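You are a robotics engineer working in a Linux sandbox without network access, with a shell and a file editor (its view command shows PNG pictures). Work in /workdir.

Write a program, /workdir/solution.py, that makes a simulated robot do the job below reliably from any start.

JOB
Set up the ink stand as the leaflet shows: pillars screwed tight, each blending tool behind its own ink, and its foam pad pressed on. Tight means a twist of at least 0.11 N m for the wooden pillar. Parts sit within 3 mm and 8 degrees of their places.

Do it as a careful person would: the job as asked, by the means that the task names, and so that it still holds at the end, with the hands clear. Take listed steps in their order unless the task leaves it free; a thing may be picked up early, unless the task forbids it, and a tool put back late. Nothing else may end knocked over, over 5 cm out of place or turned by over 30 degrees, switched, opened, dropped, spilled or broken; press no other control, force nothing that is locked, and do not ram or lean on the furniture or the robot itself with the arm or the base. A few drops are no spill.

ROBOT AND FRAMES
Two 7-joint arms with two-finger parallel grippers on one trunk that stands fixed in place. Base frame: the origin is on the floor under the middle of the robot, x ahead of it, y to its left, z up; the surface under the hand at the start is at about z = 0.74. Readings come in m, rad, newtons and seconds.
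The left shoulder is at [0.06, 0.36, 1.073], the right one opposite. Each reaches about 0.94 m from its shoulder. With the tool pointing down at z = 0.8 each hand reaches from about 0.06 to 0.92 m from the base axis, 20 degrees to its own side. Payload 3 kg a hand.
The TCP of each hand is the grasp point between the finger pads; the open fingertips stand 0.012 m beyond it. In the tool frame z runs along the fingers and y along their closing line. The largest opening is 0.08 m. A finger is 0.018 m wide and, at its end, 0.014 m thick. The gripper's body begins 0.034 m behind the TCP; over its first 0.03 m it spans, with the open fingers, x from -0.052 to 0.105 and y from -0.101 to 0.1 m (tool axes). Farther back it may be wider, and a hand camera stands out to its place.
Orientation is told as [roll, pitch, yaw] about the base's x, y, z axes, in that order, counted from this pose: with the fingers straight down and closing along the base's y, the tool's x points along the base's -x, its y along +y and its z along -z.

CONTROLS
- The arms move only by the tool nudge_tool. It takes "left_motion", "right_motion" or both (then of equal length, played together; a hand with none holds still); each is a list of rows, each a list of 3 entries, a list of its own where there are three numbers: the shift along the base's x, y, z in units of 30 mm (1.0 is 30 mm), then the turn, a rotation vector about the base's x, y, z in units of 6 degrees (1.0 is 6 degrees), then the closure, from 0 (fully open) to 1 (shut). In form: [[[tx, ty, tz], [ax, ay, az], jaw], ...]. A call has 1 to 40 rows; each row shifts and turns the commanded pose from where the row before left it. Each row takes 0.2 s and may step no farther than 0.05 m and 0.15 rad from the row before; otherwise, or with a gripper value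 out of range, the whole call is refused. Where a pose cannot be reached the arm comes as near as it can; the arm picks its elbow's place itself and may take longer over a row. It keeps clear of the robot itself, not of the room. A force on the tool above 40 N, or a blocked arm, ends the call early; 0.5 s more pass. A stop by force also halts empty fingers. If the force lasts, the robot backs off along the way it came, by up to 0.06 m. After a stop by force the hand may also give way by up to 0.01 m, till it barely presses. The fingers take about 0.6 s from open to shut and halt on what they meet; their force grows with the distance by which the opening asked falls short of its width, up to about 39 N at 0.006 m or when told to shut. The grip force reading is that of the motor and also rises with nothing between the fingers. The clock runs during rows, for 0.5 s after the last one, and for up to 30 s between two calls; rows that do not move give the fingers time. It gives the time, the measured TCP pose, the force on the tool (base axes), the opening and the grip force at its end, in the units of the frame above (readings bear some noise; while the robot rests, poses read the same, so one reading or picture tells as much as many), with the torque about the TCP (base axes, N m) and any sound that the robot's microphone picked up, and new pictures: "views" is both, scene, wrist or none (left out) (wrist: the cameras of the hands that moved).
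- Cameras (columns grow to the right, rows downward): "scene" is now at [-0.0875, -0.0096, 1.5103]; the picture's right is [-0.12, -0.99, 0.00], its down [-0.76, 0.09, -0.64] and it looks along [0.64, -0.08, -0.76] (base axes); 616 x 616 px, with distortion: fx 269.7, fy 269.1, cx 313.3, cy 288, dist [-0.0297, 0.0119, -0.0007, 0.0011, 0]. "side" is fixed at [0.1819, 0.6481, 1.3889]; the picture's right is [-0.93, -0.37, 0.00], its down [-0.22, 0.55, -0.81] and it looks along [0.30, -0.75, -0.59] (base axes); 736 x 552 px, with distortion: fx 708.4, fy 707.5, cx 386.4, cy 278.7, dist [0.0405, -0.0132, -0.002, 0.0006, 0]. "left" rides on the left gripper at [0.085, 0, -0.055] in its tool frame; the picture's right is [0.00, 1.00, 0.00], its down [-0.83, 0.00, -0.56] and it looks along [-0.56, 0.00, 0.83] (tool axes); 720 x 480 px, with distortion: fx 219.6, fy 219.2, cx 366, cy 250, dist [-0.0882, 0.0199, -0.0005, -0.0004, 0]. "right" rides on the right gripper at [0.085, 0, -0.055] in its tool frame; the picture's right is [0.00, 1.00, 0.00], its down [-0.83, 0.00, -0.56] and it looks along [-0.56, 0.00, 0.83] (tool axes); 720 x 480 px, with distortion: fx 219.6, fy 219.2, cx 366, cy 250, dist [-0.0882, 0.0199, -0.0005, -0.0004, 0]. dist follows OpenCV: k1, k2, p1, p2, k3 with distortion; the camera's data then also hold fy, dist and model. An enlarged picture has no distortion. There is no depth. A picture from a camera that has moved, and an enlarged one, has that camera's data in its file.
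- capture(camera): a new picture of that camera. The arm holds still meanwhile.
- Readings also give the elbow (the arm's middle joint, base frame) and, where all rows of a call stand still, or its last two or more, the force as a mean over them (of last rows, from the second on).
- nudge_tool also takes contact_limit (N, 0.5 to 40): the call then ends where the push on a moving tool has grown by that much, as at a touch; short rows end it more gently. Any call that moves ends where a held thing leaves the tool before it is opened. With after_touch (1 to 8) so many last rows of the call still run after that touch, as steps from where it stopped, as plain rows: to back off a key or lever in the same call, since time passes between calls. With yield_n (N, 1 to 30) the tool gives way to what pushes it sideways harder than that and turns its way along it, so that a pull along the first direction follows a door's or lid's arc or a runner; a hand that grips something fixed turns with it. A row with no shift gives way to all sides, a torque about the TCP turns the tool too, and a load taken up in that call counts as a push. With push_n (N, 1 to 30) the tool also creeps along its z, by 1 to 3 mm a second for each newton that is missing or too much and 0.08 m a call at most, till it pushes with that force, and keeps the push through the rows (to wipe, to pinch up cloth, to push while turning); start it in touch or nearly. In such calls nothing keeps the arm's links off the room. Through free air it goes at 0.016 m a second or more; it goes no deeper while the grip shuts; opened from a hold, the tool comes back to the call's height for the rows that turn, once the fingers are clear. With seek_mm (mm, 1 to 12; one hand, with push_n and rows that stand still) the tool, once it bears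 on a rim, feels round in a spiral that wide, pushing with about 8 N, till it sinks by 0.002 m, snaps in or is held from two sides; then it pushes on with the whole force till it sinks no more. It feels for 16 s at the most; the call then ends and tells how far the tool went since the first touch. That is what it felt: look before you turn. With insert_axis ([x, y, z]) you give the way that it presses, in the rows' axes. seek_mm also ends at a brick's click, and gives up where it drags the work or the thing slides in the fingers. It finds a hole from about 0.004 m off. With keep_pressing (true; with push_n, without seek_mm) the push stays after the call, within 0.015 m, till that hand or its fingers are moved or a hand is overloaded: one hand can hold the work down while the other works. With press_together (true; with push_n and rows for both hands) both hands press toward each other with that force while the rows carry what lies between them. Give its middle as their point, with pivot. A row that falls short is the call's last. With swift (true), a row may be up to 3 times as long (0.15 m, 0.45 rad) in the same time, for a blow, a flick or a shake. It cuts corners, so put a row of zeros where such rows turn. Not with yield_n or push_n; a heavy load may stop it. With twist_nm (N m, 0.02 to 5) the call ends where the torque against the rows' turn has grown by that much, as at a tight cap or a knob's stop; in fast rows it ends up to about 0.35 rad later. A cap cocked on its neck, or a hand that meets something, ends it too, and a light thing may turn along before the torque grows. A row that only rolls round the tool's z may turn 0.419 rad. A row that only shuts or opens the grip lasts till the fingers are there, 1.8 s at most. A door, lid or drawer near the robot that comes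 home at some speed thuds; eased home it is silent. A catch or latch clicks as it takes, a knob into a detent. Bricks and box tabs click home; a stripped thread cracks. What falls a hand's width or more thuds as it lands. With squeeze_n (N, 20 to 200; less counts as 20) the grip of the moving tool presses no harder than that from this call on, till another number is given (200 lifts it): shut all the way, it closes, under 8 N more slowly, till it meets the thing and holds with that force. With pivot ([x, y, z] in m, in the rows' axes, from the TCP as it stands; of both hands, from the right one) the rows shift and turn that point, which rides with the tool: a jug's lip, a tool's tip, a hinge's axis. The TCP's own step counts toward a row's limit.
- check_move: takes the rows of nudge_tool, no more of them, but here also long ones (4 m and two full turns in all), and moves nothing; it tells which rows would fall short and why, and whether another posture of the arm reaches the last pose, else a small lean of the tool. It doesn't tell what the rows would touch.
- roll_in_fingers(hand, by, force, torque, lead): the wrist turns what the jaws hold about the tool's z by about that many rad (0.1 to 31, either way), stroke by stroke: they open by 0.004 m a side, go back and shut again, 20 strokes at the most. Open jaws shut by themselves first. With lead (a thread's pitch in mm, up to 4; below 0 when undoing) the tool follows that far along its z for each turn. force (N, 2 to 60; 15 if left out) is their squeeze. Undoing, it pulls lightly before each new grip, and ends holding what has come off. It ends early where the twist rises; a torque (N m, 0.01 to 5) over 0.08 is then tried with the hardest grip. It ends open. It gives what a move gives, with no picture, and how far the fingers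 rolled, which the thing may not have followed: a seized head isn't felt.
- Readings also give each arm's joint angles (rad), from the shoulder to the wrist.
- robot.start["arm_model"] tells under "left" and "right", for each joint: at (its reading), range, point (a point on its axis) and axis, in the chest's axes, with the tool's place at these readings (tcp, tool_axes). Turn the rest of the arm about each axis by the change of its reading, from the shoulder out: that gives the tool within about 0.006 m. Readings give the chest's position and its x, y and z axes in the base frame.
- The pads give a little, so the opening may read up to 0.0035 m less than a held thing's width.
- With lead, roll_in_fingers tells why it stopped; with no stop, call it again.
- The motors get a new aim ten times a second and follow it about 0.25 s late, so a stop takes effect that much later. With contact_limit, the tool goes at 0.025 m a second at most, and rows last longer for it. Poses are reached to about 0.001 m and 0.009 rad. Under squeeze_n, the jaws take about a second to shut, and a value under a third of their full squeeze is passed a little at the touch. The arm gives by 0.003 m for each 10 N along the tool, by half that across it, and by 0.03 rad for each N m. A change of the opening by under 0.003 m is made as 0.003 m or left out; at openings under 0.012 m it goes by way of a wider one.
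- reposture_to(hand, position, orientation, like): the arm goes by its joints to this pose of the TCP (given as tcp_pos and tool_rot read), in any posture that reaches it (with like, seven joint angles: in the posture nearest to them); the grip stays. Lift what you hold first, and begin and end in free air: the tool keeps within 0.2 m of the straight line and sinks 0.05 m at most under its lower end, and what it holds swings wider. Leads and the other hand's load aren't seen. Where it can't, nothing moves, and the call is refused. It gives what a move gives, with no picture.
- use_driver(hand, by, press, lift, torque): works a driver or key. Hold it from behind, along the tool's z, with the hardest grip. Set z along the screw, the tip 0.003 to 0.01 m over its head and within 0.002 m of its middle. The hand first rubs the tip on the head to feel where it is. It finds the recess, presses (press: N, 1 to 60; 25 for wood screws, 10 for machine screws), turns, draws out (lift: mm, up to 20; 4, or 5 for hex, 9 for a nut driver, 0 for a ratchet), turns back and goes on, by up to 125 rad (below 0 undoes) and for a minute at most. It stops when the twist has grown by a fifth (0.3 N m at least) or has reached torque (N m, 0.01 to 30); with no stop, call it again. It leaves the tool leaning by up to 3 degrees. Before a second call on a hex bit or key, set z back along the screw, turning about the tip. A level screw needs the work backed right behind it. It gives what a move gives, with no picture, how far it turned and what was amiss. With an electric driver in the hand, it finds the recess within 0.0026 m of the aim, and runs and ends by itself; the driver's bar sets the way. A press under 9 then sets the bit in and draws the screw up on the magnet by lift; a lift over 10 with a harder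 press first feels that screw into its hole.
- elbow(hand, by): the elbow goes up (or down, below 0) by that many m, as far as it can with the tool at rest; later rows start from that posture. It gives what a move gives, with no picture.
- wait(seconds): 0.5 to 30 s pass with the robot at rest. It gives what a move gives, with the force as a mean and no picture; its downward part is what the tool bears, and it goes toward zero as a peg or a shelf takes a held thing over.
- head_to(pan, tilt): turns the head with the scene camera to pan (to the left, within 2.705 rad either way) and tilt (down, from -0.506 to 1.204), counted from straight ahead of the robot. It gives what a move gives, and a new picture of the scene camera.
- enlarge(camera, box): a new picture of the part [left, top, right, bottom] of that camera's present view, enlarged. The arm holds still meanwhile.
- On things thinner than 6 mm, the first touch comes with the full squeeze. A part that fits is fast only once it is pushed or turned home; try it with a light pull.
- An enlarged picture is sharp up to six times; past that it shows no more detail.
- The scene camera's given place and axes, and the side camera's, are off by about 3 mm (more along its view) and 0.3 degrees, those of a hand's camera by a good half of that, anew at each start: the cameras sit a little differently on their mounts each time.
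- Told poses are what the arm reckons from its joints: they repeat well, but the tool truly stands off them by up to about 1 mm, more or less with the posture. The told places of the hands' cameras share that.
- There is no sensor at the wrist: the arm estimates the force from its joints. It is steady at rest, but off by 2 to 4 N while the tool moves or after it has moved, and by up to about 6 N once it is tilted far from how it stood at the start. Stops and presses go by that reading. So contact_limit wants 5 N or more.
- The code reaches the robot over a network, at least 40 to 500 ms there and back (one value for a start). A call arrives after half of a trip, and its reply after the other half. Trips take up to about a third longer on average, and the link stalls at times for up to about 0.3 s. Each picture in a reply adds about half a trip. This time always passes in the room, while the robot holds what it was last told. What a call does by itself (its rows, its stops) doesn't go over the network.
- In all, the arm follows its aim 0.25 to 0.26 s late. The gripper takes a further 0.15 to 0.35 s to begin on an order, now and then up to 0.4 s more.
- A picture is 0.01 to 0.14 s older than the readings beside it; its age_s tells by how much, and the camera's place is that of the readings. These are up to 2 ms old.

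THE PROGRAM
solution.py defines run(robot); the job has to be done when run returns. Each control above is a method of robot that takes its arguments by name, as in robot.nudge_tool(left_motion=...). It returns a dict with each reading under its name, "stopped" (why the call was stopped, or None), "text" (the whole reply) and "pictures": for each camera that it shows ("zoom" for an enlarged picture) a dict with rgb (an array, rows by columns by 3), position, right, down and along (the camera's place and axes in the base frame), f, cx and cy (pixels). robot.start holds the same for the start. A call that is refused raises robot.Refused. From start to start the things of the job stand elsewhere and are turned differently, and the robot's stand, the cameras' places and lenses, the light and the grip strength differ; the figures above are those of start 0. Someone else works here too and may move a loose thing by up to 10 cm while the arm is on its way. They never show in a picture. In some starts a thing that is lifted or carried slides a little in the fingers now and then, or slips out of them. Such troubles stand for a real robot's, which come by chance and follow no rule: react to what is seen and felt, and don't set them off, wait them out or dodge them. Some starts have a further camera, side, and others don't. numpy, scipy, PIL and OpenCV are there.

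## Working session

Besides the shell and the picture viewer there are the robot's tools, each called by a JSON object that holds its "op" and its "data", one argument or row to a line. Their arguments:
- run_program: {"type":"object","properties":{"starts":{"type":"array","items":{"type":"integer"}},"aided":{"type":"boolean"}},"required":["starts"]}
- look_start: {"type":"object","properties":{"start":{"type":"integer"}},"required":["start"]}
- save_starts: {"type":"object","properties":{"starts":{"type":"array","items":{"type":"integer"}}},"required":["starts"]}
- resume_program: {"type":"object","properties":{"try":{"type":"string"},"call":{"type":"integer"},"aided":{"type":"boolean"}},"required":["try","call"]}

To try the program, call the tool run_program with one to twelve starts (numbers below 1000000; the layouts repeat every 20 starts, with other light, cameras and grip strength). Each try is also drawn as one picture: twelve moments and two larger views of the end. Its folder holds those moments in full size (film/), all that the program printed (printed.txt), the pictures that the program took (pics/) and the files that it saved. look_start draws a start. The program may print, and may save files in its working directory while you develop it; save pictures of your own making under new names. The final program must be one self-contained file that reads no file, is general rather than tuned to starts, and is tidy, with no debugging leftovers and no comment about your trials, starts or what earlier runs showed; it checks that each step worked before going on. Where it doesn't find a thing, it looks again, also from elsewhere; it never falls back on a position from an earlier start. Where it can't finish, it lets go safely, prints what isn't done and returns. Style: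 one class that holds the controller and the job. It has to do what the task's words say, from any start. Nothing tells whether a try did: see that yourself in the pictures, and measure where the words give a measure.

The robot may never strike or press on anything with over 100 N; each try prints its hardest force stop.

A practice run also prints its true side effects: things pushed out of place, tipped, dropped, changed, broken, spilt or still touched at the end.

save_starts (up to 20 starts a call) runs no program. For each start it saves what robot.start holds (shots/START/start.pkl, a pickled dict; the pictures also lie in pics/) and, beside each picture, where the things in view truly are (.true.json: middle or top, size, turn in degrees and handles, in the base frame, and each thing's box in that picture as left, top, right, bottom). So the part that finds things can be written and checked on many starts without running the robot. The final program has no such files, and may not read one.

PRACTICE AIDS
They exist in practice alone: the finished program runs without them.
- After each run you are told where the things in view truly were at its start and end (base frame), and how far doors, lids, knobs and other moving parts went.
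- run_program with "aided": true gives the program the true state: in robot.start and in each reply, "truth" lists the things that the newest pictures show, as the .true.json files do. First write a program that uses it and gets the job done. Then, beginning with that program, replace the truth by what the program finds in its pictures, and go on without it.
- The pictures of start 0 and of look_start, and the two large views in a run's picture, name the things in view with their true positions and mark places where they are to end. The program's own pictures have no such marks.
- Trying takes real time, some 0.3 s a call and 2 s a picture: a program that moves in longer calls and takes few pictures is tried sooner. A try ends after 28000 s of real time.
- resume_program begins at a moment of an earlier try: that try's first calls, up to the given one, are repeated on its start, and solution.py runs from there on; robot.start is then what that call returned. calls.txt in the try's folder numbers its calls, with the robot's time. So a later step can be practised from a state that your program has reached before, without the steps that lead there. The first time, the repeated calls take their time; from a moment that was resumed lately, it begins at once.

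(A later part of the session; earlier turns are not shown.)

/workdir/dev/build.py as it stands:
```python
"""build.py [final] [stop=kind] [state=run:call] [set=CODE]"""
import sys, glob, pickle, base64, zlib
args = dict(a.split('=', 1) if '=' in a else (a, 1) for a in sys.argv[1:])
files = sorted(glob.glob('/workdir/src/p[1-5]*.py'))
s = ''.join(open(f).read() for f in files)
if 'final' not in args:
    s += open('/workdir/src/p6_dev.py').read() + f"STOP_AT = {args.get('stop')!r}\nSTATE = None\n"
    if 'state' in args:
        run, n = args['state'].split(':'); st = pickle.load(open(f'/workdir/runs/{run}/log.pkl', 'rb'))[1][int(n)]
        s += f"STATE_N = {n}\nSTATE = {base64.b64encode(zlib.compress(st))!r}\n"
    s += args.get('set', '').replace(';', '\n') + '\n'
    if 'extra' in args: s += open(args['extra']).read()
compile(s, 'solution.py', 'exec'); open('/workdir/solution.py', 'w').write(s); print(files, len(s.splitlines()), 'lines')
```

```bash
cd /workdir && sed -n 1,430p src/p5_job.py
```

```text
# ---------------------------------------------------------------- the job

ENTRY = {"pillar": 0.019, "rail": 0.022, "cube": 0.016, "tool": 0.06, "pad": 0.014}
LINE_UP = {"pillar": 0.017, "rail": 0.02, "cube": 0.009, "tool": 0.057, "pad": 0.0011}
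DROPS = {"pillar": [0.0], "rail": [0.0], "cube": np.arange(0.0005, 0.015, 0.001),
         "tool": [0.0005, 0.005, 0.012, 0.02, 0.03], "pad": [0.0012, 0.003, 0.005]}
TIGHT_TORQUE, PAD_PRESS, DRAG_PRESS = 0.16, 11, 7
SLACK, SLIDE, TUG = 0.0026, 0.01, 0.007
WAY_DOWN = np.linspace(0, 0.1, 5)
MOST_SETBACKS, MOST_MOVES = 10, 70


def clearance(kind, pose):
    """How far a thing has to rise from where it rests to be free."""
    return ENTRY["tool"] if kind == "tool" and tilt_of(pose) < 0.5 else 0.012


class Setback(Exception):
    """A step did not work; the robot looks around again and has another go."""


class InkStand:
    """Controls the robot and does the job."""

    def __init__(self, robot):
        self.robot = robot
        self.readings = dict(robot.start)
        self.arms = {hand: arm_of(robot.start, hand) for hand in HANDS}
        self.lenses = dict(robot.start["pictures"])
        self.mounts = dict.fromkeys(HANDS, CAMERA_MOUNT)
        self.gains = dict.fromkeys(self.lenses, (1, 1, 1))
        self.jaws = dict.fromkeys(HANDS, 0.0)
        self.working = None
        self.held = None
        self.plates = {}
        self.fixtures = {}
        self.things = []
        self.order = None
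        self.out_of_reach = []
        self.failed_grips = []
        self.shoves = []
        self.misses = collections.Counter()
        self.surveys = self.moves = self.setbacks = 0

    # ---- moving

    def call(self, control, **arguments):
        reply = getattr(self.robot, control)(**arguments)
        self.readings.update(reply)
        return reply.get("stopped")

    def tool(self, hand):
        rotation = Rotation.from_euler("xyz", self.readings[hand + "_tool_rot"]).as_matrix()
        return frame(rotation @ DOWN, self.readings[hand + "_tcp_pos"])

    def opening(self, hand):
        return self.readings[hand + "_opening"]

    def play(self, hand, rows, **options):
        return self.call("nudge_tool", **{hand + "_motion": rows}, **options)

    def move(self, hand, goal, stride=0.02, **options):
        rows = rows_between(self.tool(hand), goal, self.jaws[hand], stride)
        return self.play(hand, rows + still_rows(1, self.jaws[hand]), **options)

    def feel_to(self, hand, goal, limit, slack):
        """Moves gently till the hand meets something; tells whether it got near enough to the goal."""
        for _ in range(2):
            self.move(hand, goal, contact_limit=limit)
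            if apart(self.tool(hand), goal) < slack:
                return True
        return False

    def settle(self, hand, goal, lever=0.05):
        """Creeps to a nearby pose; the joints stick, so that may take several small moves."""
        for attempt in range(6):
            error = difference(goal, self.tool(hand)) * [1, 1, 0.6, lever, lever, lever]
            if np.abs(error).max() < 0.00025 + 0.00005 * attempt or self.move(hand, goal):
                return

    def set_opening(self, hand, opening, **options):
        self.jaws[hand] = float(np.clip(1 - opening / 0.08, 0, 1))
        self.play(hand, still_rows(2, self.jaws[hand]), **options)

    def solids(self, without=None):
        parts = list(self.fixtures.items()) + [(t.kind, t.pose) for t in self.things if t is not without]
        return [solid for kind, pose in parts for solid in placed(SOLIDS[kind], pose)]

    def use(self, hand):
        """Only one hand at a time works over the table."""
        if self.working not in (None, hand):
            self.park(self.working)
        self.working = hand

    def park(self, hand):
        self.travel(hand, frame(DOWN, (0.39, 0.57 * SIDE[hand], 1.08)))

    def travel(self, hand, goal):
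        """Takes a hand, with what it holds, up, over everything else and down to a pose."""
        self.use(hand)
        points, gaps = hand_skin(round(80 * (1 - self.jaws[hand]))), gauge(self.solids(self.held))
        if self.held:
            points = np.r_[hand_skin(40), apply(self.held.in_hand, skin(SOLIDS[self.held.kind]))]
        stopped, floor, longest = None, TABLE_Z, LONGEST_SWEEP
        for _ in range(14):
            if np.linalg.norm(difference(goal, self.tool(hand)) * [1, 1, 0, 0.1, 0.1, 0.1]) < 0.014:
                stopped = self.move(hand, goal, contact_limit=15)
                break
            sweep = next_sweep(self.arms[hand], self.readings[hand + "_joint angles"],
                               np.array([self.tool(hand), goal]), floor, longest, points, gaps)
            if sweep is None:
                break
            try:
                stopped = self.move(hand, sweep.start, 0.045) or self.call(
                    "reposture_to", hand=hand, position=sweep.end[:3, 3].tolist(), like=sweep.posture.tolist(),
                    orientation=Rotation.from_matrix(sweep.end[:3, :3] @ DOWN).as_euler("xyz").tolist())
            except self.robot.Refused:
                floor, longest = min(sweep.level + 0.04, TABLE_Z + 0.3), 0.65 * longest
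            if stopped:
                break
        short = not stopped and np.abs(difference(goal, self.tool(hand)) * [1, 1, 1, 0.1, 0.1, 0.1]).max() > 0.006
        if short or "blocked" in str(stopped):
            self.out_of_reach.append((hand, goal))
        if short or stopped:
            raise Setback(stopped or f"the {hand} arm finds no way there")

    # ---- looking

    def look(self, camera, points):
        """An enlarged view that takes in the points."""
        lens, screens = self.lenses[camera], []
        if camera in HANDS:
            pose = self.tool(camera) @ self.mounts[camera]
            screens = placed(hand_solids(self.opening(camera)), self.tool(camera))
        else:
            pose = camera_pose(lens)
        local = apply(inverse(pose), points)
        flat = np.clip(local[:, :2] / np.maximum(local[:, 2:], 0.01), -2, 2)
        square = (flat ** 2).sum(1, keepdims=True)
        pixels = lens["f"] * flat * (1 + lens["dist"][0] * square + lens["dist"][1] * square ** 2)
        size = np.array(lens["rgb"].shape[1::-1])
        low = np.clip(pixels.min(0) + [lens["cx"], lens["cy"]], 0, size - 60)
        high = np.clip(pixels.max(0) + [lens["cx"], lens["cy"]], low + 60, size)
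        picture = self.robot.enlarge(camera=camera, box=[int(v) for v in (*low, *high)])["pictures"]["zoom"]
        return make_view(picture, pose, self.gains[camera], screens)

    def look_at(self, camera, kind, pose, margin):
        shape = [(name, middle, half + margin) for name, middle, half in SOLIDS[kind]]
        return self.look(camera, apply(pose, corners_of(shape)))

    def hold_camera(self, hand, place, yaw, pitch):
        """Brings a hand's camera to a place over the kit, or as near to it as the arm reaches with ease."""
        plate, arm = self.fixtures["plate"], self.arms[hand]
        rotation = plate[:3, :3] @ spin(z=np.radians(yaw)) @ spin(y=np.radians(pitch)) @ DOWN
        spot = apply(plate, place) - rotation @ CAMERA_MOUNT[:3, 3]
        easy = arm.points[0] + 0.5 * unit(spot - arm.points[0])
        tools = np.array([frame(rotation, (*point[:2], spot[2])) for point in np.linspace(spot, easy, 12)])
        self.travel(hand, tools[np.argmax(follow(arm, easy_postures(arm, tools), tools)[1] < 4)])

    def balance(self, camera, plate, views):
        """Sets a camera's colour gains so that the plate looks grey."""
        colours = paint_samples("plate", "white", plate, views) / self.gains[camera]
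        colours = colours[colours.max(1) <= max(245, np.percentile(colours.max(1), 20))]
        self.gains[camera] = 1 / np.median(colours / colours.mean(1, keepdims=True), 0)

    def find_kit(self):
        """Finds the plate, the rack and the leaflet with the head, and reads the order of the inks."""
        for hand in HANDS:
            self.park(hand)
        area = box(0.28, 0.95, -0.5, 0.5, TABLE_Z, TABLE_Z + 0.05)
        for pan, tilt in ((0, 0.85), (0.2, 0.7), (-0.2, 0.7), (0, 0.6)):
            self.call("head_to", pan=pan, tilt=tilt)
            self.lenses["scene"] = self.readings["pictures"]["scene"]
            view = self.look("scene", corners_of([area]) + [0, pan, 0])
            grid = tiles(shift(z=TABLE_Z - TABLE_LEVEL), (0.3, 0.85), (-0.4, 0.4), 0.01)
            plate, quality = find_flat("plate", [spin(z=a) for a in np.linspace(-0.6, 0.6, 17)], grid, 0.01, view)
            if quality < 0.6:
                continue
            self.balance("scene", plate, [view])
            view = self.look("scene", apply(plate, corners_of([box(0.1, 0.4, -0.36, 0.4, 0, 0.2)])))
            leans = [plate[:3, :3] @ spin(z=a) @ spin(y=-np.pi / 3) for a in np.linspace(-0.4, 0.4, 17)]
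            grid = tiles(plate @ shift(z=LEAFLET_LEVEL), (0.15, 0.5), (-0.35, 0.35), 0.01)
            leaflet, _ = find_flat("leaflet", leans, grid, 0.01, view)
            self.order = None if leaflet is None else read_order(leaflet, self.look_at("scene", "leaflet", leaflet, 0))
            if self.order:
                self.fixtures = {"plate": plate, "board": plate, "leaflet": leaflet}
                return
        raise Setback("the base plate or the leaflet cannot be seen")

    def calibrate(self, hand):
        """Looks at the plate from four sides to learn where it is and how the camera sits on the hand."""
        side, plate, views = -SIDE[hand], self.fixtures["plate"], []
        for place, yaw, pitch in (((-0.06, 0, 0.2), 0, 0), ((-0.04, -0.04 * side, 0.17), 45 * side, 22),
                                  ((0, -0.11 * side, 0.19), 90 * side, 0), ((0.03, -0.04 * side, 0.2), 130 * side, 10)):
            self.hold_camera(hand, place, yaw, pitch)
            views.append(self.look_at(hand, "plate", plate, 0.012))
        grid = tiles(frame(plate[:3, :3], (*plate[:2, 3], TABLE_Z - TABLE_LEVEL)), (-0.1, 0.1), (-0.1, 0.1), 0.005)
        plate, quality = find_flat("plate", [spin(z=heading(plate[:3, 0]))], grid, 0.005, views[0])
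        if quality > 0.4:
            level = frame(spin(z=heading(plate[:3, 0])), (*plate[:2, 3], TABLE_Z - TABLE_LEVEL))
            plate, correction, quality = fit_mount(level, views)
        if quality < 0.6:
            raise Setback(f"the {hand} hand's camera does not show the base plate")
        self.mounts[hand] = self.mounts[hand] @ correction
        self.plates[hand] = self.fixtures["plate"] = self.fixtures["board"] = plate
        self.balance(hand, plate, views)

    def overviews(self, hand):
        """Wide views of the hand's half of the table, each time from other places."""
        if hand not in self.plates:
            self.calibrate(hand)
        views = []
        for k, y in enumerate((0.06, 0.24, 0.42)):
            x, pitch = ((-0.09, 8), (0.06, 30), (-0.02, 18))[(k % 2 + self.surveys) % 3]
            self.hold_camera(hand, (x, y * SIDE[hand], 0.31), 0, pitch)
            area = box(-0.21, 0.25, -0.28, 0.28, BOARD_LEVEL, BOARD_LEVEL)
            views.append(self.look(hand, apply(self.plates[hand] @ shift(y=0.9 * y * SIDE[hand]), corners_of([area]))))
        return views

    def survey(self):
        """Finds all the parts that are not in their places yet."""
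        hands = sorted(HANDS, key=lambda hand: hand != self.working)
        views = [view for hand in hands for view in self.overviews(hand)]
        self.surveys += 1
        plate = self.fixtures["plate"]
        region = plate, (-0.22, 0.28), (-0.6, 0.6)
        grid = tiles(plate @ shift(z=RACK_LEVEL), *region[1:], 0.006)
        guesses = itertools.islice(likely_poses("rack", [frame(plate[:3, :3])], grid, views, 0.006), 12)
        racks = [judged("rack", guess, views, [0.01, 0.01, 0.0001, 0.0005, 0.0005, 0.1], 0.007) for guess, _ in guesses]
        rack = max(racks, key=lambda thing: thing.merit, default=None)
        if rack and rack.merit > 0.5:
            self.fixtures["rack"] = rack.pose
        self.things = [thing for thing in self.things if thing.seat is not None]
        ground = self.solids()
        views = [behind(view, [solid for solid in ground if inverse(solid[1])[2, 3] > plate[2, 3] - 0.01])
                 for view in views]
        found = []
        seen = [sighting(kind, shift(z=rise) @ self.seat_pose(kind, seat, self.working), views)
                for kind in self.unfinished()[:1] for seat in self.free_seats(kind) for rise in (0, 0.007)]
        for rests in (USUAL_RESTS, OTHER_RESTS):
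            for kind in rests:
                sure = [thing for thing in found if thing.merit > 0.76]
                wanted = COUNT[kind] - sum(thing.kind == kind for thing in self.things + sure)
                if wanted:
                    known = self.things + [thing for thing in sure if thing.merit > 0.84]
                    seen += sightings(kind, rests[kind], region, ground, views, known, wanted)
                    found = distinct(seen, self.things, views)
        self.things += found
        for thing in found:
            if self.seat_for(thing) is None:
                thing.hue = None

    def inspect(self, hand, thing, *other_poses):
        """Measures a thing from close by; it is near where it was or near one of the other poses."""
        solids = self.solids(thing)
        views = [behind(self.look_at(hand, thing.kind, thing.pose, 0.015), solids)]
        seen = best_of(sighting(thing.kind, thing.pose, views), (sighting(thing.kind, p, views) for p in other_poses))
        if thing.kind == "pad" and tilt_of(thing.pose) < 0.5:
            seen = best_of(flat_pad(thing.pose[:3, 3], solids, views), [seen], 0.1)
        if seen.merit < 0.45 and seen.quality < 0.75:
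            raise Setback(f"the {thing.kind} is not where it was")
        thing.pose = seen.pose
        if seen.hue is not None and seen.merit > 0.8 * seen.quality:
            thing.hue = seen.hue

    def study(self, hand, thing, *other_poses):
        """Measures a thing from a safe height, from a side where little is in the way of the camera."""
        plate, solids = self.plates[hand], self.solids(thing)
        body = apply(shift(z=0.01) @ thing.pose, skin(SOLIDS[thing.kind][:1]))
        places = {yaw: apply(inverse(plate), thing.pose[:3, 3]) + spin(z=np.radians(yaw)) @ [-0.11, 0, 0.187]
                  for yaw in SIDE[hand] * np.array([0, -45, 45, -90, -130])}
        yaw = min(places, key=lambda yaw: hidden(solids, body, apply(plate, places[yaw]), 0).mean() + abs(yaw) / 300)
        self.jaws[hand] = 1 - (WIDTH[thing.kind] + 0.012) / 0.08
        self.hold_camera(hand, places[yaw], yaw, 0)
        self.inspect(hand, thing, *other_poses)

    def inspect_held(self, hand, also=np.zeros((0, 3))):
        """Measures how the held thing sits in the fingers; the view also takes in the points given."""
        thing, tool = self.held, self.tool(hand)
        view = self.look(hand, np.r_[apply(tool @ thing.in_hand, 1.3 * corners_of(SOLIDS[thing.kind])), also])
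        soft = thing.kind == "pad"
        squash = np.diag([1, self.opening(hand) / WIDTH["pad"] if soft else 1, 1, 1])

        def attempt(slide, x=0.0, lean=0.0, swivel=0.03 if soft else 0.1):
            start = shift(z=-slide) @ tool @ frame(spin(y=lean), (x, 0, 0))
            guess = start @ squash @ thing.in_hand
            freedom = [0.0004, 0.0004, 0.002] if soft else [0.002, 0.0005, 0.004]
            pose, quality = fit(thing.kind, guess, [view], freedom + [0.015, swivel, 0.015], 0.003, tool[:3, :3])
            return SimpleNamespace(pose=stepped(start @ thing.in_hand, difference(pose, guess)), merit=quality)

        slides = np.arange(0, {"pillar": 0.022, "pad": 0.007}.get(thing.kind, 0.01), 0.003)
        seen = best_of(best_of(attempt(0.0, swivel=0.01), [attempt(0.0)]), map(attempt, slides[1:]))
        if seen.merit < 0.65 and not soft:
            others = itertools.product((0, 0.005, 0.01), (-0.005, 0, 0.005), (-0.2, 0, 0.2))
            seen = best_of(seen, itertools.starmap(attempt, others))
        if seen.merit < 0.35:
            raise Setback(f"the {thing.kind} does not sit well in the fingers")
        thing.pose, thing.in_hand = seen.pose, inverse(tool) @ seen.pose
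        return view

    def gripped(self, hand):
        least, most = PINCHES[self.held.kind]
        return least < self.opening(hand) < most

    def check_grip(self, hand):
        if not self.gripped(hand):
            raise Setback(f"the {self.held.kind} is not in the fingers")

    # ---- planning

    def hands_near(self, thing):
        return sorted(HANDS, key=lambda hand: np.linalg.norm(thing.pose[:3, 3] - self.arms[hand].points[0]))

    def seated(self, kind):
        return [thing for thing in self.things if thing.kind == kind and thing.seat is not None]

    def loose(self, kind):
        return [thing for thing in self.things if thing.kind == kind and thing.seat is None]

    def free_seats(self, kind):
        return [seat for seat in range(COUNT[kind]) if all(thing.seat != seat for thing in self.seated(kind))]

    def seat_for(self, thing):
        """The number of the place where a loose thing belongs, or None if its colour is unclear."""
        free = self.free_seats(thing.kind)
        if "ink" not in PAINTS[thing.kind]:
            return free[0]
        others = [other for other in self.loose(thing.kind) if other is not thing]
        ink = name_inks([other.hue for other in [thing] + others], [self.order[k] for k in free])[0]
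        return ink and self.order.index(ink)

    def seat_pose(self, kind, seat, hand):
        rail_top = PILLAR_LENGTH + RAIL_THICKNESS
        place = {"plate": (0, 0, 0), "pillar": (STUD_X, STUD_Y * (-1) ** seat, PILLAR_LENGTH / 2),
                 "rail": (STUD_X, 0, rail_top - RAIL_THICKNESS / 2),
                 "cube": (POCKET_X, PLACES_Y[seat], 0.01 - POCKET_DEPTH),
                 "tool": (STUD_X, PLACES_Y[seat], rail_top + HEAD_HEIGHT / 2),
                 "pad": (STUD_X, PLACES_Y[seat], rail_top + HEAD_HEIGHT + PAD_HEIGHT / 2)}[kind]
        return self.plates[hand] @ shift(*place)

    def blocker(self, thing):
        """Another loose thing that lies where this one belongs, or None."""
        body = body_of(thing.kind, self.seat_pose(thing.kind, self.seat_for(thing), "right"))
        return next((other for other in self.things if other.seat is None and other is not thing
                     and distance_to(placed(SOLIDS[other.kind], other.pose), body).min() < 0.001), None)

    def free_spots(self, thing):
        """A few spots on the plate or the board with level room for a thing, the handiest first."""
        plate, solids = self.fixtures["plate"], self.solids(thing)
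        solids += placed([box(-0.05, -0.014, -0.11, 0.11, 0, 0.005)], plate)
        spots = np.concatenate(tiles(plate, (-0.1, 0.14), (-0.34, 0.34), 0.02))
        spots[:, 2] = surface_under(solids, spots)
        for radius, angle in itertools.product((0.015, 0.03), np.arange(12) * np.pi / 6):
            around = spots + radius * np.array([np.cos(angle), np.sin(angle), 0])
            spots = spots[np.abs(surface_under(solids, around) - spots[:, 2]) < 0.001]
        spots = spots[(distance_to(solids, spots + 0.04 * UP) > 0.039) & (spots[:, 2] < plate[2, 3] + 0.002)]
        goal = self.seat_pose(thing.kind, self.seat_for(thing) or 0, "right")
        costs = np.linalg.norm(spots - (goal[:3, 3] + thing.pose[:3, 3]) / 2, axis=1)
        if thing.kind != "pillar":
            costs -= 8 * np.minimum(distance_to(solids, spots + 0.13 * UP), 0.125)
        chosen = []
        for spot in spots[np.argsort(costs)]:
            if all(np.linalg.norm(spot - other) > 0.07 for other in chosen):
                chosen.append(spot)
        return chosen[:4]

    def stopovers(self, thing):
        """Groups of poses in which to set a thing down to grip it anew, the most useful first."""
        if thing.kind == "rail":
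            yield from ([self.fixtures["plate"] @ shift(-0.015, y, 0.0045)] for y in (0, 0.06, -0.06))
            return
        spots = self.free_spots(thing)
        for tilt in {"pillar": [0, np.pi / 2], "tool": [1.42, 1.9]}.get(thing.kind, [0, 0.5, np.pi / 2, 1.8]):
            height = foot_depth(thing.kind, spin(y=tilt)) + 0.0005
            sectors = (np.arange(12).reshape(4, 3) + 5 * self.moves) * np.pi / 6
            for yaws, spot in itertools.product(sectors if tilt else sectors[:1], spots):
                yield [frame(spin(z=yaw) @ spin(y=tilt), spot + height * UP)
                       for yaw in (yaws if tilt or thing.kind == "cube" else [0])]

    def eligible(self, hand, tool):
        """Whether a pose points downward, keeps away from the other arm and has not been tried in vain."""
        return tool[2, 2] < -0.05 and abs(tool[2, 1]) < 0.6 and tool[1, 3] * SIDE[hand] > -0.33 \
            and not any(side == hand and alike(tool, other) for side, other in self.out_of_reach)

    def best_pose(self, hand, tools, opening, gaps, like, drops=(0.0,)):
        """Of these tool poses, raised by one of the drops, the one with a free view, most room and least strain."""
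        best, points = (np.inf, None), hand_skin(round(1000 * opening))
        tools = np.array([tool for tool in tools if self.eligible(hand, tool)])
        if not len(tools):
            return best
        costs = strains(self.arms[hand], tools, gaps) + 4 * np.abs(tools[:, 2, 1])
        costs += 0.15 * np.linalg.norm(tools[:, :3, :3] - like[:3, :3], axis=(1, 2))
        costs += [3 * sum(alike(tool, other) for other in self.failed_grips) for tool in tools]
        for cost, tool in sorted(zip(costs, tools), key=lambda pair: pair[0]):
            for drop in drops:
                if cost + 150 * drop >= best[0]:
                    break
                pose = shift(z=drop) @ tool
                room, way = gaps(apply(pose, points), 0.008), [shift(z=z) @ raised(pose, 0.025) for z in WAY_DOWN]
                if room.min() > 0.0009 and gaps(apply(way[0], SIGHT_LINE), 0.01).min() > 0.009 \
                        and all(gaps(apply(above, points), 0.002).min() > 0.0009 for above in way):
                    total = cost + 150 * drop + 1.5 * ((1 - room / 0.008) ** 3).sum()
                    best = min(best, (total, pose), key=lambda pair: pair[0])
                    break
        return best

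    def placing(self, hand, thing, grip, goals, final, like):
        tools = [pose @ grip for goal in goals for pose in variants(thing.kind, goal)]
        drops = DROPS[thing.kind] if final or thing.kind == "pillar" else (0.0, 0.003, 0.007)
        return self.best_pose(hand, tools, WIDTH[thing.kind] + 0.006, gauge(self.solids(thing)), like, drops)

    def way_out(self, kind, pose, tool):
        """The shift that frees a thing: up from where it rests and, where it reaches under the rail, out from there."""
        rail, rise = self.seat_pose("rail", 0, "right"), (clearance(kind, pose) + 0.013) * UP
        body = apply(inverse(rail), body_of(kind, pose))
        if not self.seated("rail") or body[:, 2].max() > 0 or (np.abs(body[:, :2]) > [0.026, 0.148]).any(1).all():
            return rise
        side = np.sign(apply(inverse(rail), tool[:3, 3])[0])
        return rise + side * rail[:3, 0] * (0.028 - (side * body[:, 0]).min())

    def pickings(self, thing, pose):
        """The ways to take a thing at a pose, the easiest first; a slanting thing may be taken as if it were level."""
        kind, solids, ways = thing.kind, self.solids(thing), []
        gaps = gauge(solids + placed(SOLIDS[kind], pose))
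        stances = [(unsunk(kind, levelled(pose), solids), False)]
        stances += [(flattened(kind, pose), True)] * (0.07 < tilt_of(pose) < 0.6)
        for (stance, rough), hand, (cost, grip) in itertools.product(stances, HANDS, grips(kind)):
            exact = not rough and {"pillar": grip[2, 2] < -0.99, "rail": cost < 1, "tool": cost < 2}.get(kind, True)
```

```bash
cd /workdir && sed -n 430,850p src/p5_job.py
```

```text
            exact = not rough and {"pillar": grip[2, 2] < -0.99, "rail": cost < 1, "tool": cost < 2}.get(kind, True)
            cost += 4 * np.linalg.norm(pose[:3, 3] - self.arms[hand].points[0]) + 0.7 * (hand != self.working)
            tools, drops = [variant @ grip for variant in variants(kind, stance)], (0, 0.002) if rough else (0,)
            effort, pick, opening = min(((*self.best_pose(hand, tools, opening, gaps, self.tool(hand), drops), opening)
                                         for opening in WIDTH[kind] + np.array([0.012, 0.006])),
                                        key=lambda option: option[0])
            if pick is None:
                continue
            out = self.way_out(kind, stance, pick)
            if not out[:2].any() or gaps(apply(shift(*out) @ pick, hand_skin(40)), 0.002).min() > 0.0009:
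                ways.append(SimpleNamespace(cost=cost + effort + 6 * rough, hand=hand, grip=grip, opening=opening,
                                            pick=pick, stance=stance, exact=exact))
        return sorted(ways, key=lambda way: way.cost)

    def transfer(self, thing, ways, goals, final):
        """The best of the ways to take a thing with which it can be put at one of the goals, or None."""
        best, least = None, np.inf
        for way in ways:
            if way.cost < least and (way.exact or not final):
                effort, place = self.placing(way.hand, thing, way.grip, goals, final, way.pick)
                if way.cost + effort < least:
                    best, least = SimpleNamespace(**vars(way), place=place, goals=goals, final=final), way.cost + effort
        return best

    def plan(self, thing):
        """How to take a thing to its place or, where it is not due or no grip allows that, to a stopover."""
        seat = self.seat_for(thing)
        if seat is None:
            return None
        ways, due = self.pickings(thing, thing.pose), thing.kind == self.unfinished()[0] and not self.blocker(thing)
        direct = due and self.transfer(thing, ways, [self.seat_pose(thing.kind, seat, "right")], True)
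        detours = (self.transfer(thing, ways, goals, False) for goals in self.stopovers(thing))
        return direct or next(filter(None, detours), None)

    # ---- handling

    def pick(self, thing, plan):
        """Looks at a thing from just above it, takes it and lifts it. Gives the plan as it then stands, or None."""
        for attempt in range(4):
            hand, hover, expected = plan.hand, raised(plan.pick, 0.035), thing.pose
            self.jaws[hand] = 1 - plan.opening / 0.08
            self.travel(hand, hover)
            self.inspect(hand, thing)
            plan = self.plan(thing)
            if plan is None:
                return None
            same_grip = np.abs(difference(raised(plan.pick, 0.035), hover) * [30, 30, 30, 1, 1, 1]).max() < 0.6
            confirmed = attempt >= 2 and apart(thing.pose, expected) < 0.0015
            if hand == plan.hand and (same_grip or confirmed):
                self.jaws[hand] = 1 - plan.opening / 0.08
                self.travel(hand, raised(plan.pick, 0.035))
                thing.origin = plan.stance
                try:
                    self.grasp(hand, thing, plan.pick)
                except Setback:
                    self.failed_grips.append(plan.pick)
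                    raise
                return plan
        raise Setback(f"the {thing.kind} looks different from every side")

    def grasp(self, hand, thing, pose):
        if not self.feel_to(hand, pose, 12, 0.003):
            raise Setback(f"something is in the way of the fingers at the {thing.kind}")
        if apart(self.tool(hand), pose) > 0.0007:
            self.move(hand, pose)
        self.set_opening(hand, 0, squeeze_n=20 if thing.kind in ("cube", "pad") else 200)
        thing.in_hand = inverse(self.tool(hand)) @ thing.origin
        thing.in_hand[1, 3] = 0
        self.held = thing
        self.check_grip(hand)
        out = self.way_out(thing.kind, thing.origin, pose)
        stopped = self.move(hand, shift(z=out[2]) @ pose, 0.012)
        if out[:2].any() and not stopped:
            stopped = self.move(hand, shift(*out) @ pose, contact_limit=10)
            thing.origin = shift(*(self.tool(hand) - pose)[:2, 3]) @ thing.origin
        if stopped:
            raise Setback(stopped)

    def aim(self, hand, goals, final, entry):
        """Brings the held thing over a goal; gives the tool's pose for letting go of it there."""
        thing = self.held
        self.check_grip(hand)
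        for lean in (0, 0.04, 0.08, 0.12) if thing.kind == "cube" else (0,):
            leaning = [goal @ shift(z=-0.01) @ frame(spin(y=-lean)) @ shift(z=0.01) for goal in goals]
            _, place = self.placing(hand, thing, inverse(thing.in_hand), leaning, final, self.tool(hand))
            if place is not None:
                self.travel(hand, shift(z=entry) @ place)
                return place
        raise Setback(f"the {thing.kind} cannot be set down as it is held")

    def surroundings(self, kind, seat, hand):
        wide, close = box(-0.07, 0.04, -0.04, 0.04, -0.03, 0), box(-0.03, 0.03, -0.03, 0.03, -0.02, 0)
        return apply(self.seat_pose(kind, seat, hand), corners_of([wide if kind == "pillar" else close]))

    def seat_in(self, view, hand, thing, seat):
        """A thing's place, as the view shows the part that is to take it; only a cube or a pad may hide that part."""
        host = HOST[thing.kind]
        goal, expected = self.seat_pose(thing.kind, seat, hand), self.seat_pose(host, seat, hand)
        view.screens += [solid for other in self.things if other.kind != host or apart(other.pose, expected) > 0.02
                         for solid in placed(SOLIDS[other.kind], other.pose)]
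        pose, quality = fit(host, expected, [view], [0.001, 0.001, 0.0002, 0.0005, 0.0005, 0.002], 0.003)
        if quality > 0.35:
            return pose @ inverse(expected) @ goal
        if thing is self.held and thing.kind not in ("cube", "pad"):
            raise Setback(f"the {host} is not where it was")
        return goal

    def measure_seat(self, hand, seat):
        """Measures the held thing and its place in one view."""
        view = self.inspect_held(hand, self.surroundings(self.held.kind, seat, hand))
        return self.seat_in(view, hand, self.held, seat)

    def insert(self, hand, seat):
        """Lowers the held thing into its place, feeling for the way in where it sticks; gives that place."""
        kind, entry = self.held.kind, ENTRY[self.held.kind]
        short = {"pillar": 0.0075, "tool": 0.006}.get(kind, 0.002)
        self.aim(hand, [self.seat_pose(kind, seat, hand)], True, entry + SLIDE)
        for _ in range(3):
            goal = self.measure_seat(hand, seat)
            place = self.aim(hand, [goal], True, entry)
            drop = (place @ self.held.in_hand)[2, 3] - goal[2, 3]
            self.settle(hand, shift(z=max(0, LINE_UP[kind] - drop)) @ place, 0.1 if kind == "rail" else 0.04)
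            if drop < LINE_UP[kind]:
                self.move(hand, place, contact_limit=10)
            self.check_grip(hand)
            if self.tool(hand)[2, 3] > place[2, 3] + short and kind in ("pillar", "rail", "cube"):
                self.play(hand, still_rows(2, self.jaws[hand]), push_n=12, seek_mm=3, insert_axis=[0, 0, -1])
            if self.tool(hand)[2, 3] < place[2, 3] + short:
                return goal
            self.move(hand, shift(z=entry) @ place)
        raise Setback(f"the {kind} does not go into its place")

    def release(self, hand):
        thing, self.held = self.held, None
        thing.pose = self.tool(hand) @ thing.in_hand
        self.set_opening(hand, max(self.opening(hand), WIDTH[thing.kind]) + 0.006)

    def withdraw(self, hand):
        self.move(hand, raised(self.tool(hand), 0.04), 0.014)

    def set_down(self, hand, goals):
        entry = clearance(self.held.kind, goals[0])
        self.aim(hand, goals, False, entry + SLIDE)
        with contextlib.suppress(Setback):
            self.inspect_held(hand)
        if not self.feel_to(hand, self.aim(hand, goals, False, entry + SLIDE), 8, 0.015):
            raise Setback(f"something is in the way of the {self.held.kind}")
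        self.release(hand)
        self.withdraw(hand)

    def screw_tight(self, hand, goal):
        """Turns the pillar that stands on a stud until it is tight."""
        self.move(hand, frame(spin(z=heading(-self.tool(hand)[:3, 0])) @ DOWN, goal[:3, 3] + 0.028 * UP))
        for _ in range(4):
            stopped = self.call("roll_in_fingers", hand=hand, by=25, torque=TIGHT_TORQUE, lead=1.0)
            self.jaws[hand] = 1 - self.opening(hand) / 0.08
            if stopped and "torque asked" in stopped:
                return
        raise Setback("the pillar does not get tight")

    def touch_pose(self, hand, thing, point, slide, turns=24, also=()):
        """A pose with the shut fingertips at a point, from which they have room to slide a thing, or None."""
        gaps = gauge([(shape, into @ shift(*share * slide), half)
                      for shape, into, half in self.solids(thing) for share in (0, 0.5, 1)] + list(also))
        groups = touches(point, heading(slide) + np.arange(turns) * 2 * np.pi / turns)
        poses = (self.best_pose(hand, tools, 0, gaps, self.tool(hand), (0, 0.003))[1] for tools in groups)
        return next((pose for pose in poses if pose is not None), None)

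    def press(self, hand, thing, slide, force=DRAG_PRESS, lead=0.0):
        """Presses on the top of a thing with the shut fingertips, then drags it; tells whether it could."""
        top = np.r_[thing.pose[:2, 3], body_of(thing.kind, thing.pose)[:, 2].max() + 0.001]
        pose = self.touch_pose(hand, thing, top + lead * unit(slide), slide)
        if pose is None:
            return False
        self.set_opening(hand, 0, squeeze_n=200)
        self.travel(hand, shift(z=0.008) @ pose)
        idle = self.readings[hand + "_contact_force"][2]
        self.move(hand, pose, contact_limit=6)
        self.play(hand, still_rows(8, 1.0), push_n=force)
        felt = self.readings[hand + "_contact_force"][2] - idle
        rows = rows_between(shift(*(self.tool(hand) - pose)[:2, 3]), shift(*slide), 1.0, 0.003)
        self.play(hand, rows + still_rows(5, 1.0), push_n=DRAG_PRESS, contact_limit=2 * DRAG_PRESS)
        self.withdraw(hand)
        self.set_opening(hand, WIDTH[thing.kind] + 0.012)
        if felt < force - DRAG_PRESS:
            raise Setback(f"the {thing.kind} did not take the press")
        return True

    def push(self, hand, thing, slide):
        """Pushes a thing along from behind with the shut fingertips; tells whether there was room to try."""
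        way, body = unit(slide), body_of(thing.kind, thing.pose)
        point = np.r_[thing.pose[:2, 3], body[:, 2].min() + 0.002]
        point += (((body - point) @ way).min() - 0.02) * way
        pose = self.touch_pose(hand, thing, point, slide + 0.008 * way, 4 if thing.kind == "pad" else 24,
                               placed(SOLIDS[thing.kind], thing.pose))
        if pose is None:
            return False
        self.set_opening(hand, 0, squeeze_n=200)
        self.travel(hand, raised(pose, 0.03))
        if self.feel_to(hand, pose, 8, 0.003):
            self.feel_to(hand, shift(*slide + 0.008 * way) @ pose, 8, 0.003)
        self.withdraw(hand)
        return True

    def shove(self, thing):
        """Slides a thing that the fingers cannot get around to where there is more room; tells whether it could."""
        solids, body = self.solids(thing), body_of(thing.kind, shift(z=0.004) @ thing.pose)
        halo = thing.pose[:3, 3] + skin([cylinder(0.03, 0, 0.01), cylinder(0.07, 0.04, 0.09)])

        def promise(slide):
            gaps = [distance_to(solids, body + share * slide).min() for share in np.linspace(0, 1, 5)]
            tried = any(np.linalg.norm(thing.pose[:3, 3] - start) < 0.006 and unit(slide) @ way > 0.9
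                        for start, way in self.shoves)
            if tried or min(gaps) < min(gaps[0], 0) - 0.0005:
                return 0.0
            room = np.minimum(distance_to(solids, halo + slide), 0.02).mean()
            return room + bool(slide.any() and self.pickings(thing, shift(*slide) @ thing.pose))

        angles = heading(variants(thing.kind, thing.pose)[0][:3, 1]) + np.arange(16) * np.pi / 8
        slides = [length * spin(z=angle)[:, 0] for length in (0.025, 0.05) for angle in angles]
        ranking = sorted(zip(map(promise, slides), slides), key=lambda pair: -pair[0])
        slides = [slide for value, slide in ranking[:8] if value > max(promise(0 * slide), 0.5 * ranking[0][0])]
        methods = [self.push] * (thing.kind != "tool") + [self.press, functools.partial(self.press, lead=0.009)]
        for method, slide, hand in itertools.product(methods, slides, self.hands_near(thing)):
            self.shoves.append((thing.pose[:3, 3], unit(slide)))
            if method(hand, thing, slide):
                return True
            self.shoves.pop()
        return False

    def make_room(self, things):
        """Takes a closer look at things that seem impossible to grip, and shoves one clear if they are."""
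        for thing in things:
            self.study(self.hands_near(thing)[0], thing)
            if self.plan(thing):
                return
            if self.shove(thing):
                raise Setback(f"the {thing.kind} had to be shoved clear")
        raise Setback(f"no {self.unfinished()[0]} can be found and gripped")

    def in_place(self, hand, thing, goal, slack):
        self.inspect(hand, thing, goal)
        error = min((difference(thing.pose, pose) for pose in variants(thing.kind, goal)), key=np.linalg.norm)
        turn = np.linalg.norm(error[3:]) if thing.kind in PERIOD else tilt_of(thing.pose)
        return max(np.hypot(error[0], error[1]), abs(error[2]) - 0.0004) < slack and turn < 0.1

    def head_fits(self, hand, pad_pose, guesses):
        """Fits the head of the tool under a pinched pad, from each of the guesses."""
        solids = placed(SOLIDS["rail"], self.seat_pose("rail", 0, hand)) + placed(SOLIDS["pad"], pad_pose)
        view = behind(self.look_at(hand, "pad", guesses[0], 0.02), solids)
        return [fit("tool", guess, [view], [0.002, 0.002, 0.0005] + [0.01] * 3) for guess in guesses]

    def holds_on(self, hand, pad, goal):
        """Lifts a pad a little and sets it down at the goal; tells whether its tool came along."""
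        way = next((way for way in self.pickings(pad, pad.pose) if way.hand == hand), None)
        if way is None:
            raise Setback("there is no room to try the pad with a pull")
        self.jaws[hand] = 1 - way.opening / 0.08
        self.travel(hand, raised(way.pick, 0.02))
        if not self.feel_to(hand, way.pick, 12, 0.003):
            raise Setback("something is in the way of the fingers at the pad")
        self.settle(hand, way.pick, 0.02)
        self.set_opening(hand, 0, squeeze_n=20)
        low, under = self.tool(hand), shift(z=-(PAD_HEIGHT + HEAD_HEIGHT) / 2) @ way.stance
        guesses = [shift(*x * low[:2, 0]) @ under for x in (0, -0.002, 0.002)]
        head, _ = max(self.head_fits(hand, way.stance, guesses), key=lambda result: result[1])
        place = shift(*(goal - way.stance)[:2, 3], 0.0005) @ low
        self.move(hand, shift(z=TUG) @ place)
        motion = self.tool(hand) @ inverse(low)
        (_, stayed), (_, came) = self.head_fits(hand, motion @ way.stance, [head, motion @ head])
        pinch = self.opening(hand) / WIDTH["pad"]
        if pinch > 0.5:
            self.settle(hand, place, 0.02)
        self.set_opening(hand, way.opening)
        self.withdraw(hand)
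        return 0.5 < pinch < 0.87 and came > stayed

    def press_on(self, hand, pad, seat, on_tool):
        """Presses a pad onto its tool and sets the two in the middle of their play; tells whether they sit well."""
        goal = shift(*(pad.pose - on_tool)[:2, 3] / 2) @ self.seat_pose("pad", seat, hand)
        if not self.press(hand, pad, np.zeros(3), PAD_PRESS + 5 * min(self.misses["pad", seat], 3)):
            return False
        self.inspect(hand, pad, goal)
        for slack in (0.0013, 0.0017, SLACK):
            if not self.holds_on(hand, pad, goal):
                return False
            if self.in_place(hand, pad, goal, slack):
                return True
        return False

    def fasten(self, hand, thing, seat, goal):
        """Screws or presses home a thing that has been put into its place, and checks how it sits."""
        if thing.kind == "pillar":
            self.screw_tight(hand, goal)
        self.withdraw(hand)
        centring = 0.0013 + 0.0004 * self.misses["pad", seat] if thing.kind == "pad" else np.inf
        good = self.in_place(hand, thing, goal, min(centring, SLACK))
        if thing.kind == "pad" and good:
            good = self.press_on(hand, thing, seat, goal)
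        for _ in range(3):
            if thing.kind == "cube" and not good and apart(thing.pose, goal) < 0.012:
                way = (goal[:3, 3] - thing.pose[:3, 3]) * [1, 1, 0] + 0.02 * thing.pose[:3, 2] * [1, 1, 0]
                if self.press(hand, thing, way):
                    self.study(hand, thing, goal)
                    good = self.in_place(hand, thing, goal, SLACK)
        thing.seat, thing.checked = seat if good else None, True
        self.misses[thing.kind, seat] += not good

    def resume(self, thing, seat):
        """Goes on with a thing that is found at its place."""
        hand, kind = self.working, thing.kind
        self.study(hand, thing)
        goal = self.seat_in(self.look(hand, self.surroundings(kind, seat, hand)), hand, thing, seat)
        if kind == "pillar":
            _, place = self.placing(hand, thing, grips(kind)[0][1], [shift(*thing.pose[:3, 3])], True, self.tool(hand))
            if place is None or np.linalg.norm(thing.pose[:2, 3] - goal[:2, 3]) > 0.004:
                return
            self.travel(hand, raised(place, 0.03))
            self.move(hand, place, contact_limit=12)
        self.fasten(hand, thing, seat, goal)

    def advance(self, kind):
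        """Moves one part of that kind into its place, or nearer to it."""
        def urgency(thing):
            on_plate = distance_to(placed(SOLIDS["plate"], self.fixtures["plate"]), thing.pose[None, :3, 3])[0] < 0.04
            seat, lying = self.seat_for(thing) or 0, tilt_of(thing.pose) > 0.8
            return self.misses[kind, seat] // 3, not on_plate, lying != (kind == "tool"), kind == "cube" and seat % 2

        things = sorted((thing for thing in self.loose(kind) if self.seat_for(thing) is not None), key=urgency)
        things = [self.blocker(thing) or thing for thing in things]
        for thing in things:
            seat = self.seat_for(thing)
            if thing.kind == kind and seat is not None and not thing.checked \
                    and apart(thing.pose, self.seat_pose(kind, seat, "right")) < 0.01:
                self.resume(thing, seat)
                if thing.seat is not None:
                    return
            plan = self.plan(thing)
            if plan:
                break
        else:
            self.make_room(things)
            return
        plan = self.pick(thing, plan)
        if plan and plan.final:
            seat = self.seat_for(thing)
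            goal = self.insert(plan.hand, seat)
            self.release(plan.hand)
            thing.pose = min(variants(kind, goal), key=lambda pose: np.linalg.norm(pose - thing.pose))
            self.fasten(plan.hand, thing, seat, goal)
        elif plan:
            self.set_down(plan.hand, plan.goals)

    def review(self):
        """Looks over the finished stand; a cube or pad that has left its place counts as loose again."""
        hand, views = self.working, []
        for y in (0.06, -0.06):
            self.hold_camera(hand, (-0.09, y, 0.21), 0, 0)
            views.append(self.look(hand, apply(self.plates[hand], corners_of([box(-0.06, 0.06, -0.12, 0.12, 0, 0.1)]))))
        for thing in self.seated("cube") + self.seated("pad"):
            seen = sighting(thing.kind, thing.pose, [behind(view, self.solids(thing)) for view in views])
            if seen.merit < 0.45 or apart(seen.pose, thing.pose) > 0.005:
                seat, thing.seat = thing.seat, None
                self.resume(thing, seat)
        if self.unfinished():
            raise Setback("a part has left its place")

    def let_go(self):
        """Puts whatever is held back, or else on a free spot, and draws the hand clear."""
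        hand, thing = self.working, self.held
        if thing:
            self.set_opening(hand, 0)
            spots = itertools.chain([[thing.origin]], self.stopovers(thing))
            for goals in itertools.takewhile(lambda _: self.held and self.gripped(hand), spots):
                with contextlib.suppress(Setback, self.robot.Refused):
                    self.set_down(hand, goals)
        if self.held and self.opening(hand) > 0.004:
            self.move(hand, shift(z=TABLE_Z + 0.014 - self.tool(hand)[2, 3]) @ self.tool(hand), contact_limit=8)
            self.release(hand)
        self.held = None
        if hand:
            self.move(hand, shift(z=max(0.0, TABLE_Z + 0.17 - self.tool(hand)[2, 3])) @ self.tool(hand))

    def unfinished(self):
        return [kind for kind in COUNT if len(self.seated(kind)) < COUNT[kind]]

    def work(self):
        """Looks around and builds on, until the stand is complete or a step does not work."""
        if not self.fixtures:
            self.find_kit()
        self.survey()
        while self.unfinished():
            self.moves += 1
            if self.moves > MOST_MOVES:
                return
            before = sum(thing.seat is not None for thing in self.things)
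            self.advance(self.unfinished()[0])
            if sum(thing.seat is not None for thing in self.things) > before:
                self.setbacks = 0
        self.review()

    def run(self):
        while self.setbacks < MOST_SETBACKS:
            try:
                self.work()
                break
            except (Setback, self.robot.Refused) as setback:
                print("Setback:", setback)
                self.setbacks += 1
                self.let_go()
        with contextlib.suppress(Setback):
            self.use(None)
        for kind in self.unfinished():
            print(f"Not done: {COUNT[kind] - len(self.seated(kind))} of {COUNT[kind]} {kind}s are not in place.")


def run(robot):
    InkStand(robot).run()
```

```bash
cd /workdir && python dev/build.py && (OMP_NUM_THREADS=1 timeout 500 python dev/mock.py 0 0 2 8 > /tmp/m1.txt 2>&1 & OMP_NUM_THREADS=1 timeout 500 python dev/mock.py 0 13 15 19 > /tmp/m2.txt 2>&1; wait); tail -n 8 /tmp/m1.txt /tmp/m2.txt; diff <(python dev/build.py final >/dev/null; cat solution.py) dev/final_044.py
```

```text
['/workdir/src/p1_head.py', '/workdir/src/p2_geom.py', '/workdir/src/p3_vision.py', '/workdir/src/p4_find.py', '/workdir/src/p4b_hand.py', '/workdir/src/p5_job.py'] 1899 lines
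==> /tmp/m1.txt <==
0 ok 92s 418 calls 60 sweeps 601s: s s 
2 ok 80s 376 calls 49 sweeps 545s:  
8 ok 63s 447 calls 69 sweeps 639s: s s s 

==> /tmp/m2.txt <==
13 ok 90s 454 calls 75 sweeps 654s: s s 
15 ok 136s 588 calls 113 sweeps 854s: s s Setback: the rail had to be shoved clear
19 ok 56s 425 calls 67 sweeps 608s: s 
121,122c121,122
< OTHER_RESTS = {"cube": [(np.pi / 2, 2 * np.pi), (np.pi, np.pi / 2)], "pad": [(np.pi / 2, 2 * np.pi), (np.pi, 0)],
<                "tool": [(0, 0), (1.0, 2 * np.pi), (1.42, 2 * np.pi), (1.8, 2 * np.pi), (np.pi, 0)]}
---
> OTHER_RESTS = {"cube": [(np.pi / 2, 2 * np.pi), (np.pi, np.pi / 2)], "tool": [(0, 0), (1.42, 2 * np.pi), (np.pi, 0)],
>                "pad": [(np.pi / 2, 2 * np.pi), (np.pi, 0)]}
599,601c599,600
< def foot_depth(kind, rotation, solids=None):
<     """How far below its middle a thing reaches, with all its solids or the first few."""
<     return -(corners_of(SOLIDS[kind][:solids]) @ rotation[2]).min()
---
> def foot_depth(kind, rotation):
>     return -(corners_of(SOLIDS[kind]) @ rotation[2]).min()
652c651
<     freedom = [0.006] * 3 + [0.05 if kind == "pad" or kind == "tool" and tilt_of(guess) < 0.5 else 0.2] * 3
---
>     freedom = [0.006] * 3 + [0.05 if kind in ("pad", "tool") else 0.2] * 3
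683c682
<         height = foot_depth(kind, spin(y=tilt), 1 if tilt or rests is USUAL_RESTS["tool"] else None)
---
>         height = HEAD_HEIGHT / 2 if rests is USUAL_RESTS["tool"] else foot_depth(kind, spin(y=tilt))
691,692c690
<         if thing and distance_to(taken + ground, thing.pose[None, :3, 3])[0] > 0 \
<                 and body_of(kind, thing.pose)[:, 2].min() > TABLE_Z - 0.012:
---
>         if thing and distance_to(taken + ground, thing.pose[None, :3, 3])[0] > 0:
761c759
<     ways = [(cost + 0.1 * rank, across @ frame(spin(y=np.radians(lean)), (x, 0, z)) @ frame(DOWN, back * UP))
---
>     return [(cost + 0.1 * rank, across @ frame(spin(y=np.radians(lean)), (x, 0, z)) @ frame(DOWN, back * UP))
763,764d760
<     by_the_faces = frame(spin(y=np.pi / 2)) @ frame(spin(z=np.pi / 2) @ DOWN, 0.021 * UP)
<     return ways + [(3, by_the_faces)] * (kind == "tool")
1337,1345d1332
<     def way_out(self, kind, pose, tool):
<         """The shift that frees a thing: up from where it rests and, where it reaches under the rail, out from there."""
<         rail, rise = self.seat_pose("rail", 0, "right"), (clearance(kind, pose) + 0.013) * UP
<         body = apply(inverse(rail), body_of(kind, pose))
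<         if not self.seated("rail") or body[:, 2].max() > 0 or (np.abs(body[:, :2]) > [0.026, 0.148]).any(1).all():
<             return rise
<         side = np.sign(apply(inverse(rail), tool[:3, 3])[0])
<         return rise + side * rail[:3, 0] * (0.028 - (side * body[:, 0]).min())
< 
1359,1362c1346
<             if pick is None:
<                 continue
<             out = self.way_out(kind, stance, pick)
<             if not out[:2].any() or gaps(apply(shift(*out) @ pick, hand_skin(40)), 0.002).min() > 0.0009:
---
>             if pick is not None:
1423,1427c1407
<         out = self.way_out(thing.kind, thing.origin, pose)
<         stopped = self.move(hand, shift(z=out[2]) @ pose, 0.012)
<         if out[:2].any() and not stopped:
<             stopped = self.move(hand, shift(*out) @ pose, contact_limit=10)
<             thing.origin = shift(*(self.tool(hand) - pose)[:2, 3]) @ thing.origin
---
>         stopped = self.move(hand, shift(z=clearance(thing.kind, thing.pose) + 0.013) @ pose, 0.012)
1575c1555
<         methods = [self.push] * (thing.kind != "tool") + [self.press, functools.partial(self.press, lead=0.009)]
---
>         methods = self.push, self.press, functools.partial(self.press, lead=0.009)
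1678,1679c1658,1659
<             seat, lying = self.seat_for(thing) or 0, tilt_of(thing.pose) > 0.8
<             return self.misses[kind, seat] // 3, not on_plate, lying != (kind == "tool"), kind == "cube" and seat % 2
---
>             seat = self.seat_for(thing) or 0
>             return self.misses[kind, seat] // 3, not on_plate, tilt_of(thing.pose) > 0.8, kind == "cube" and seat % 2
```

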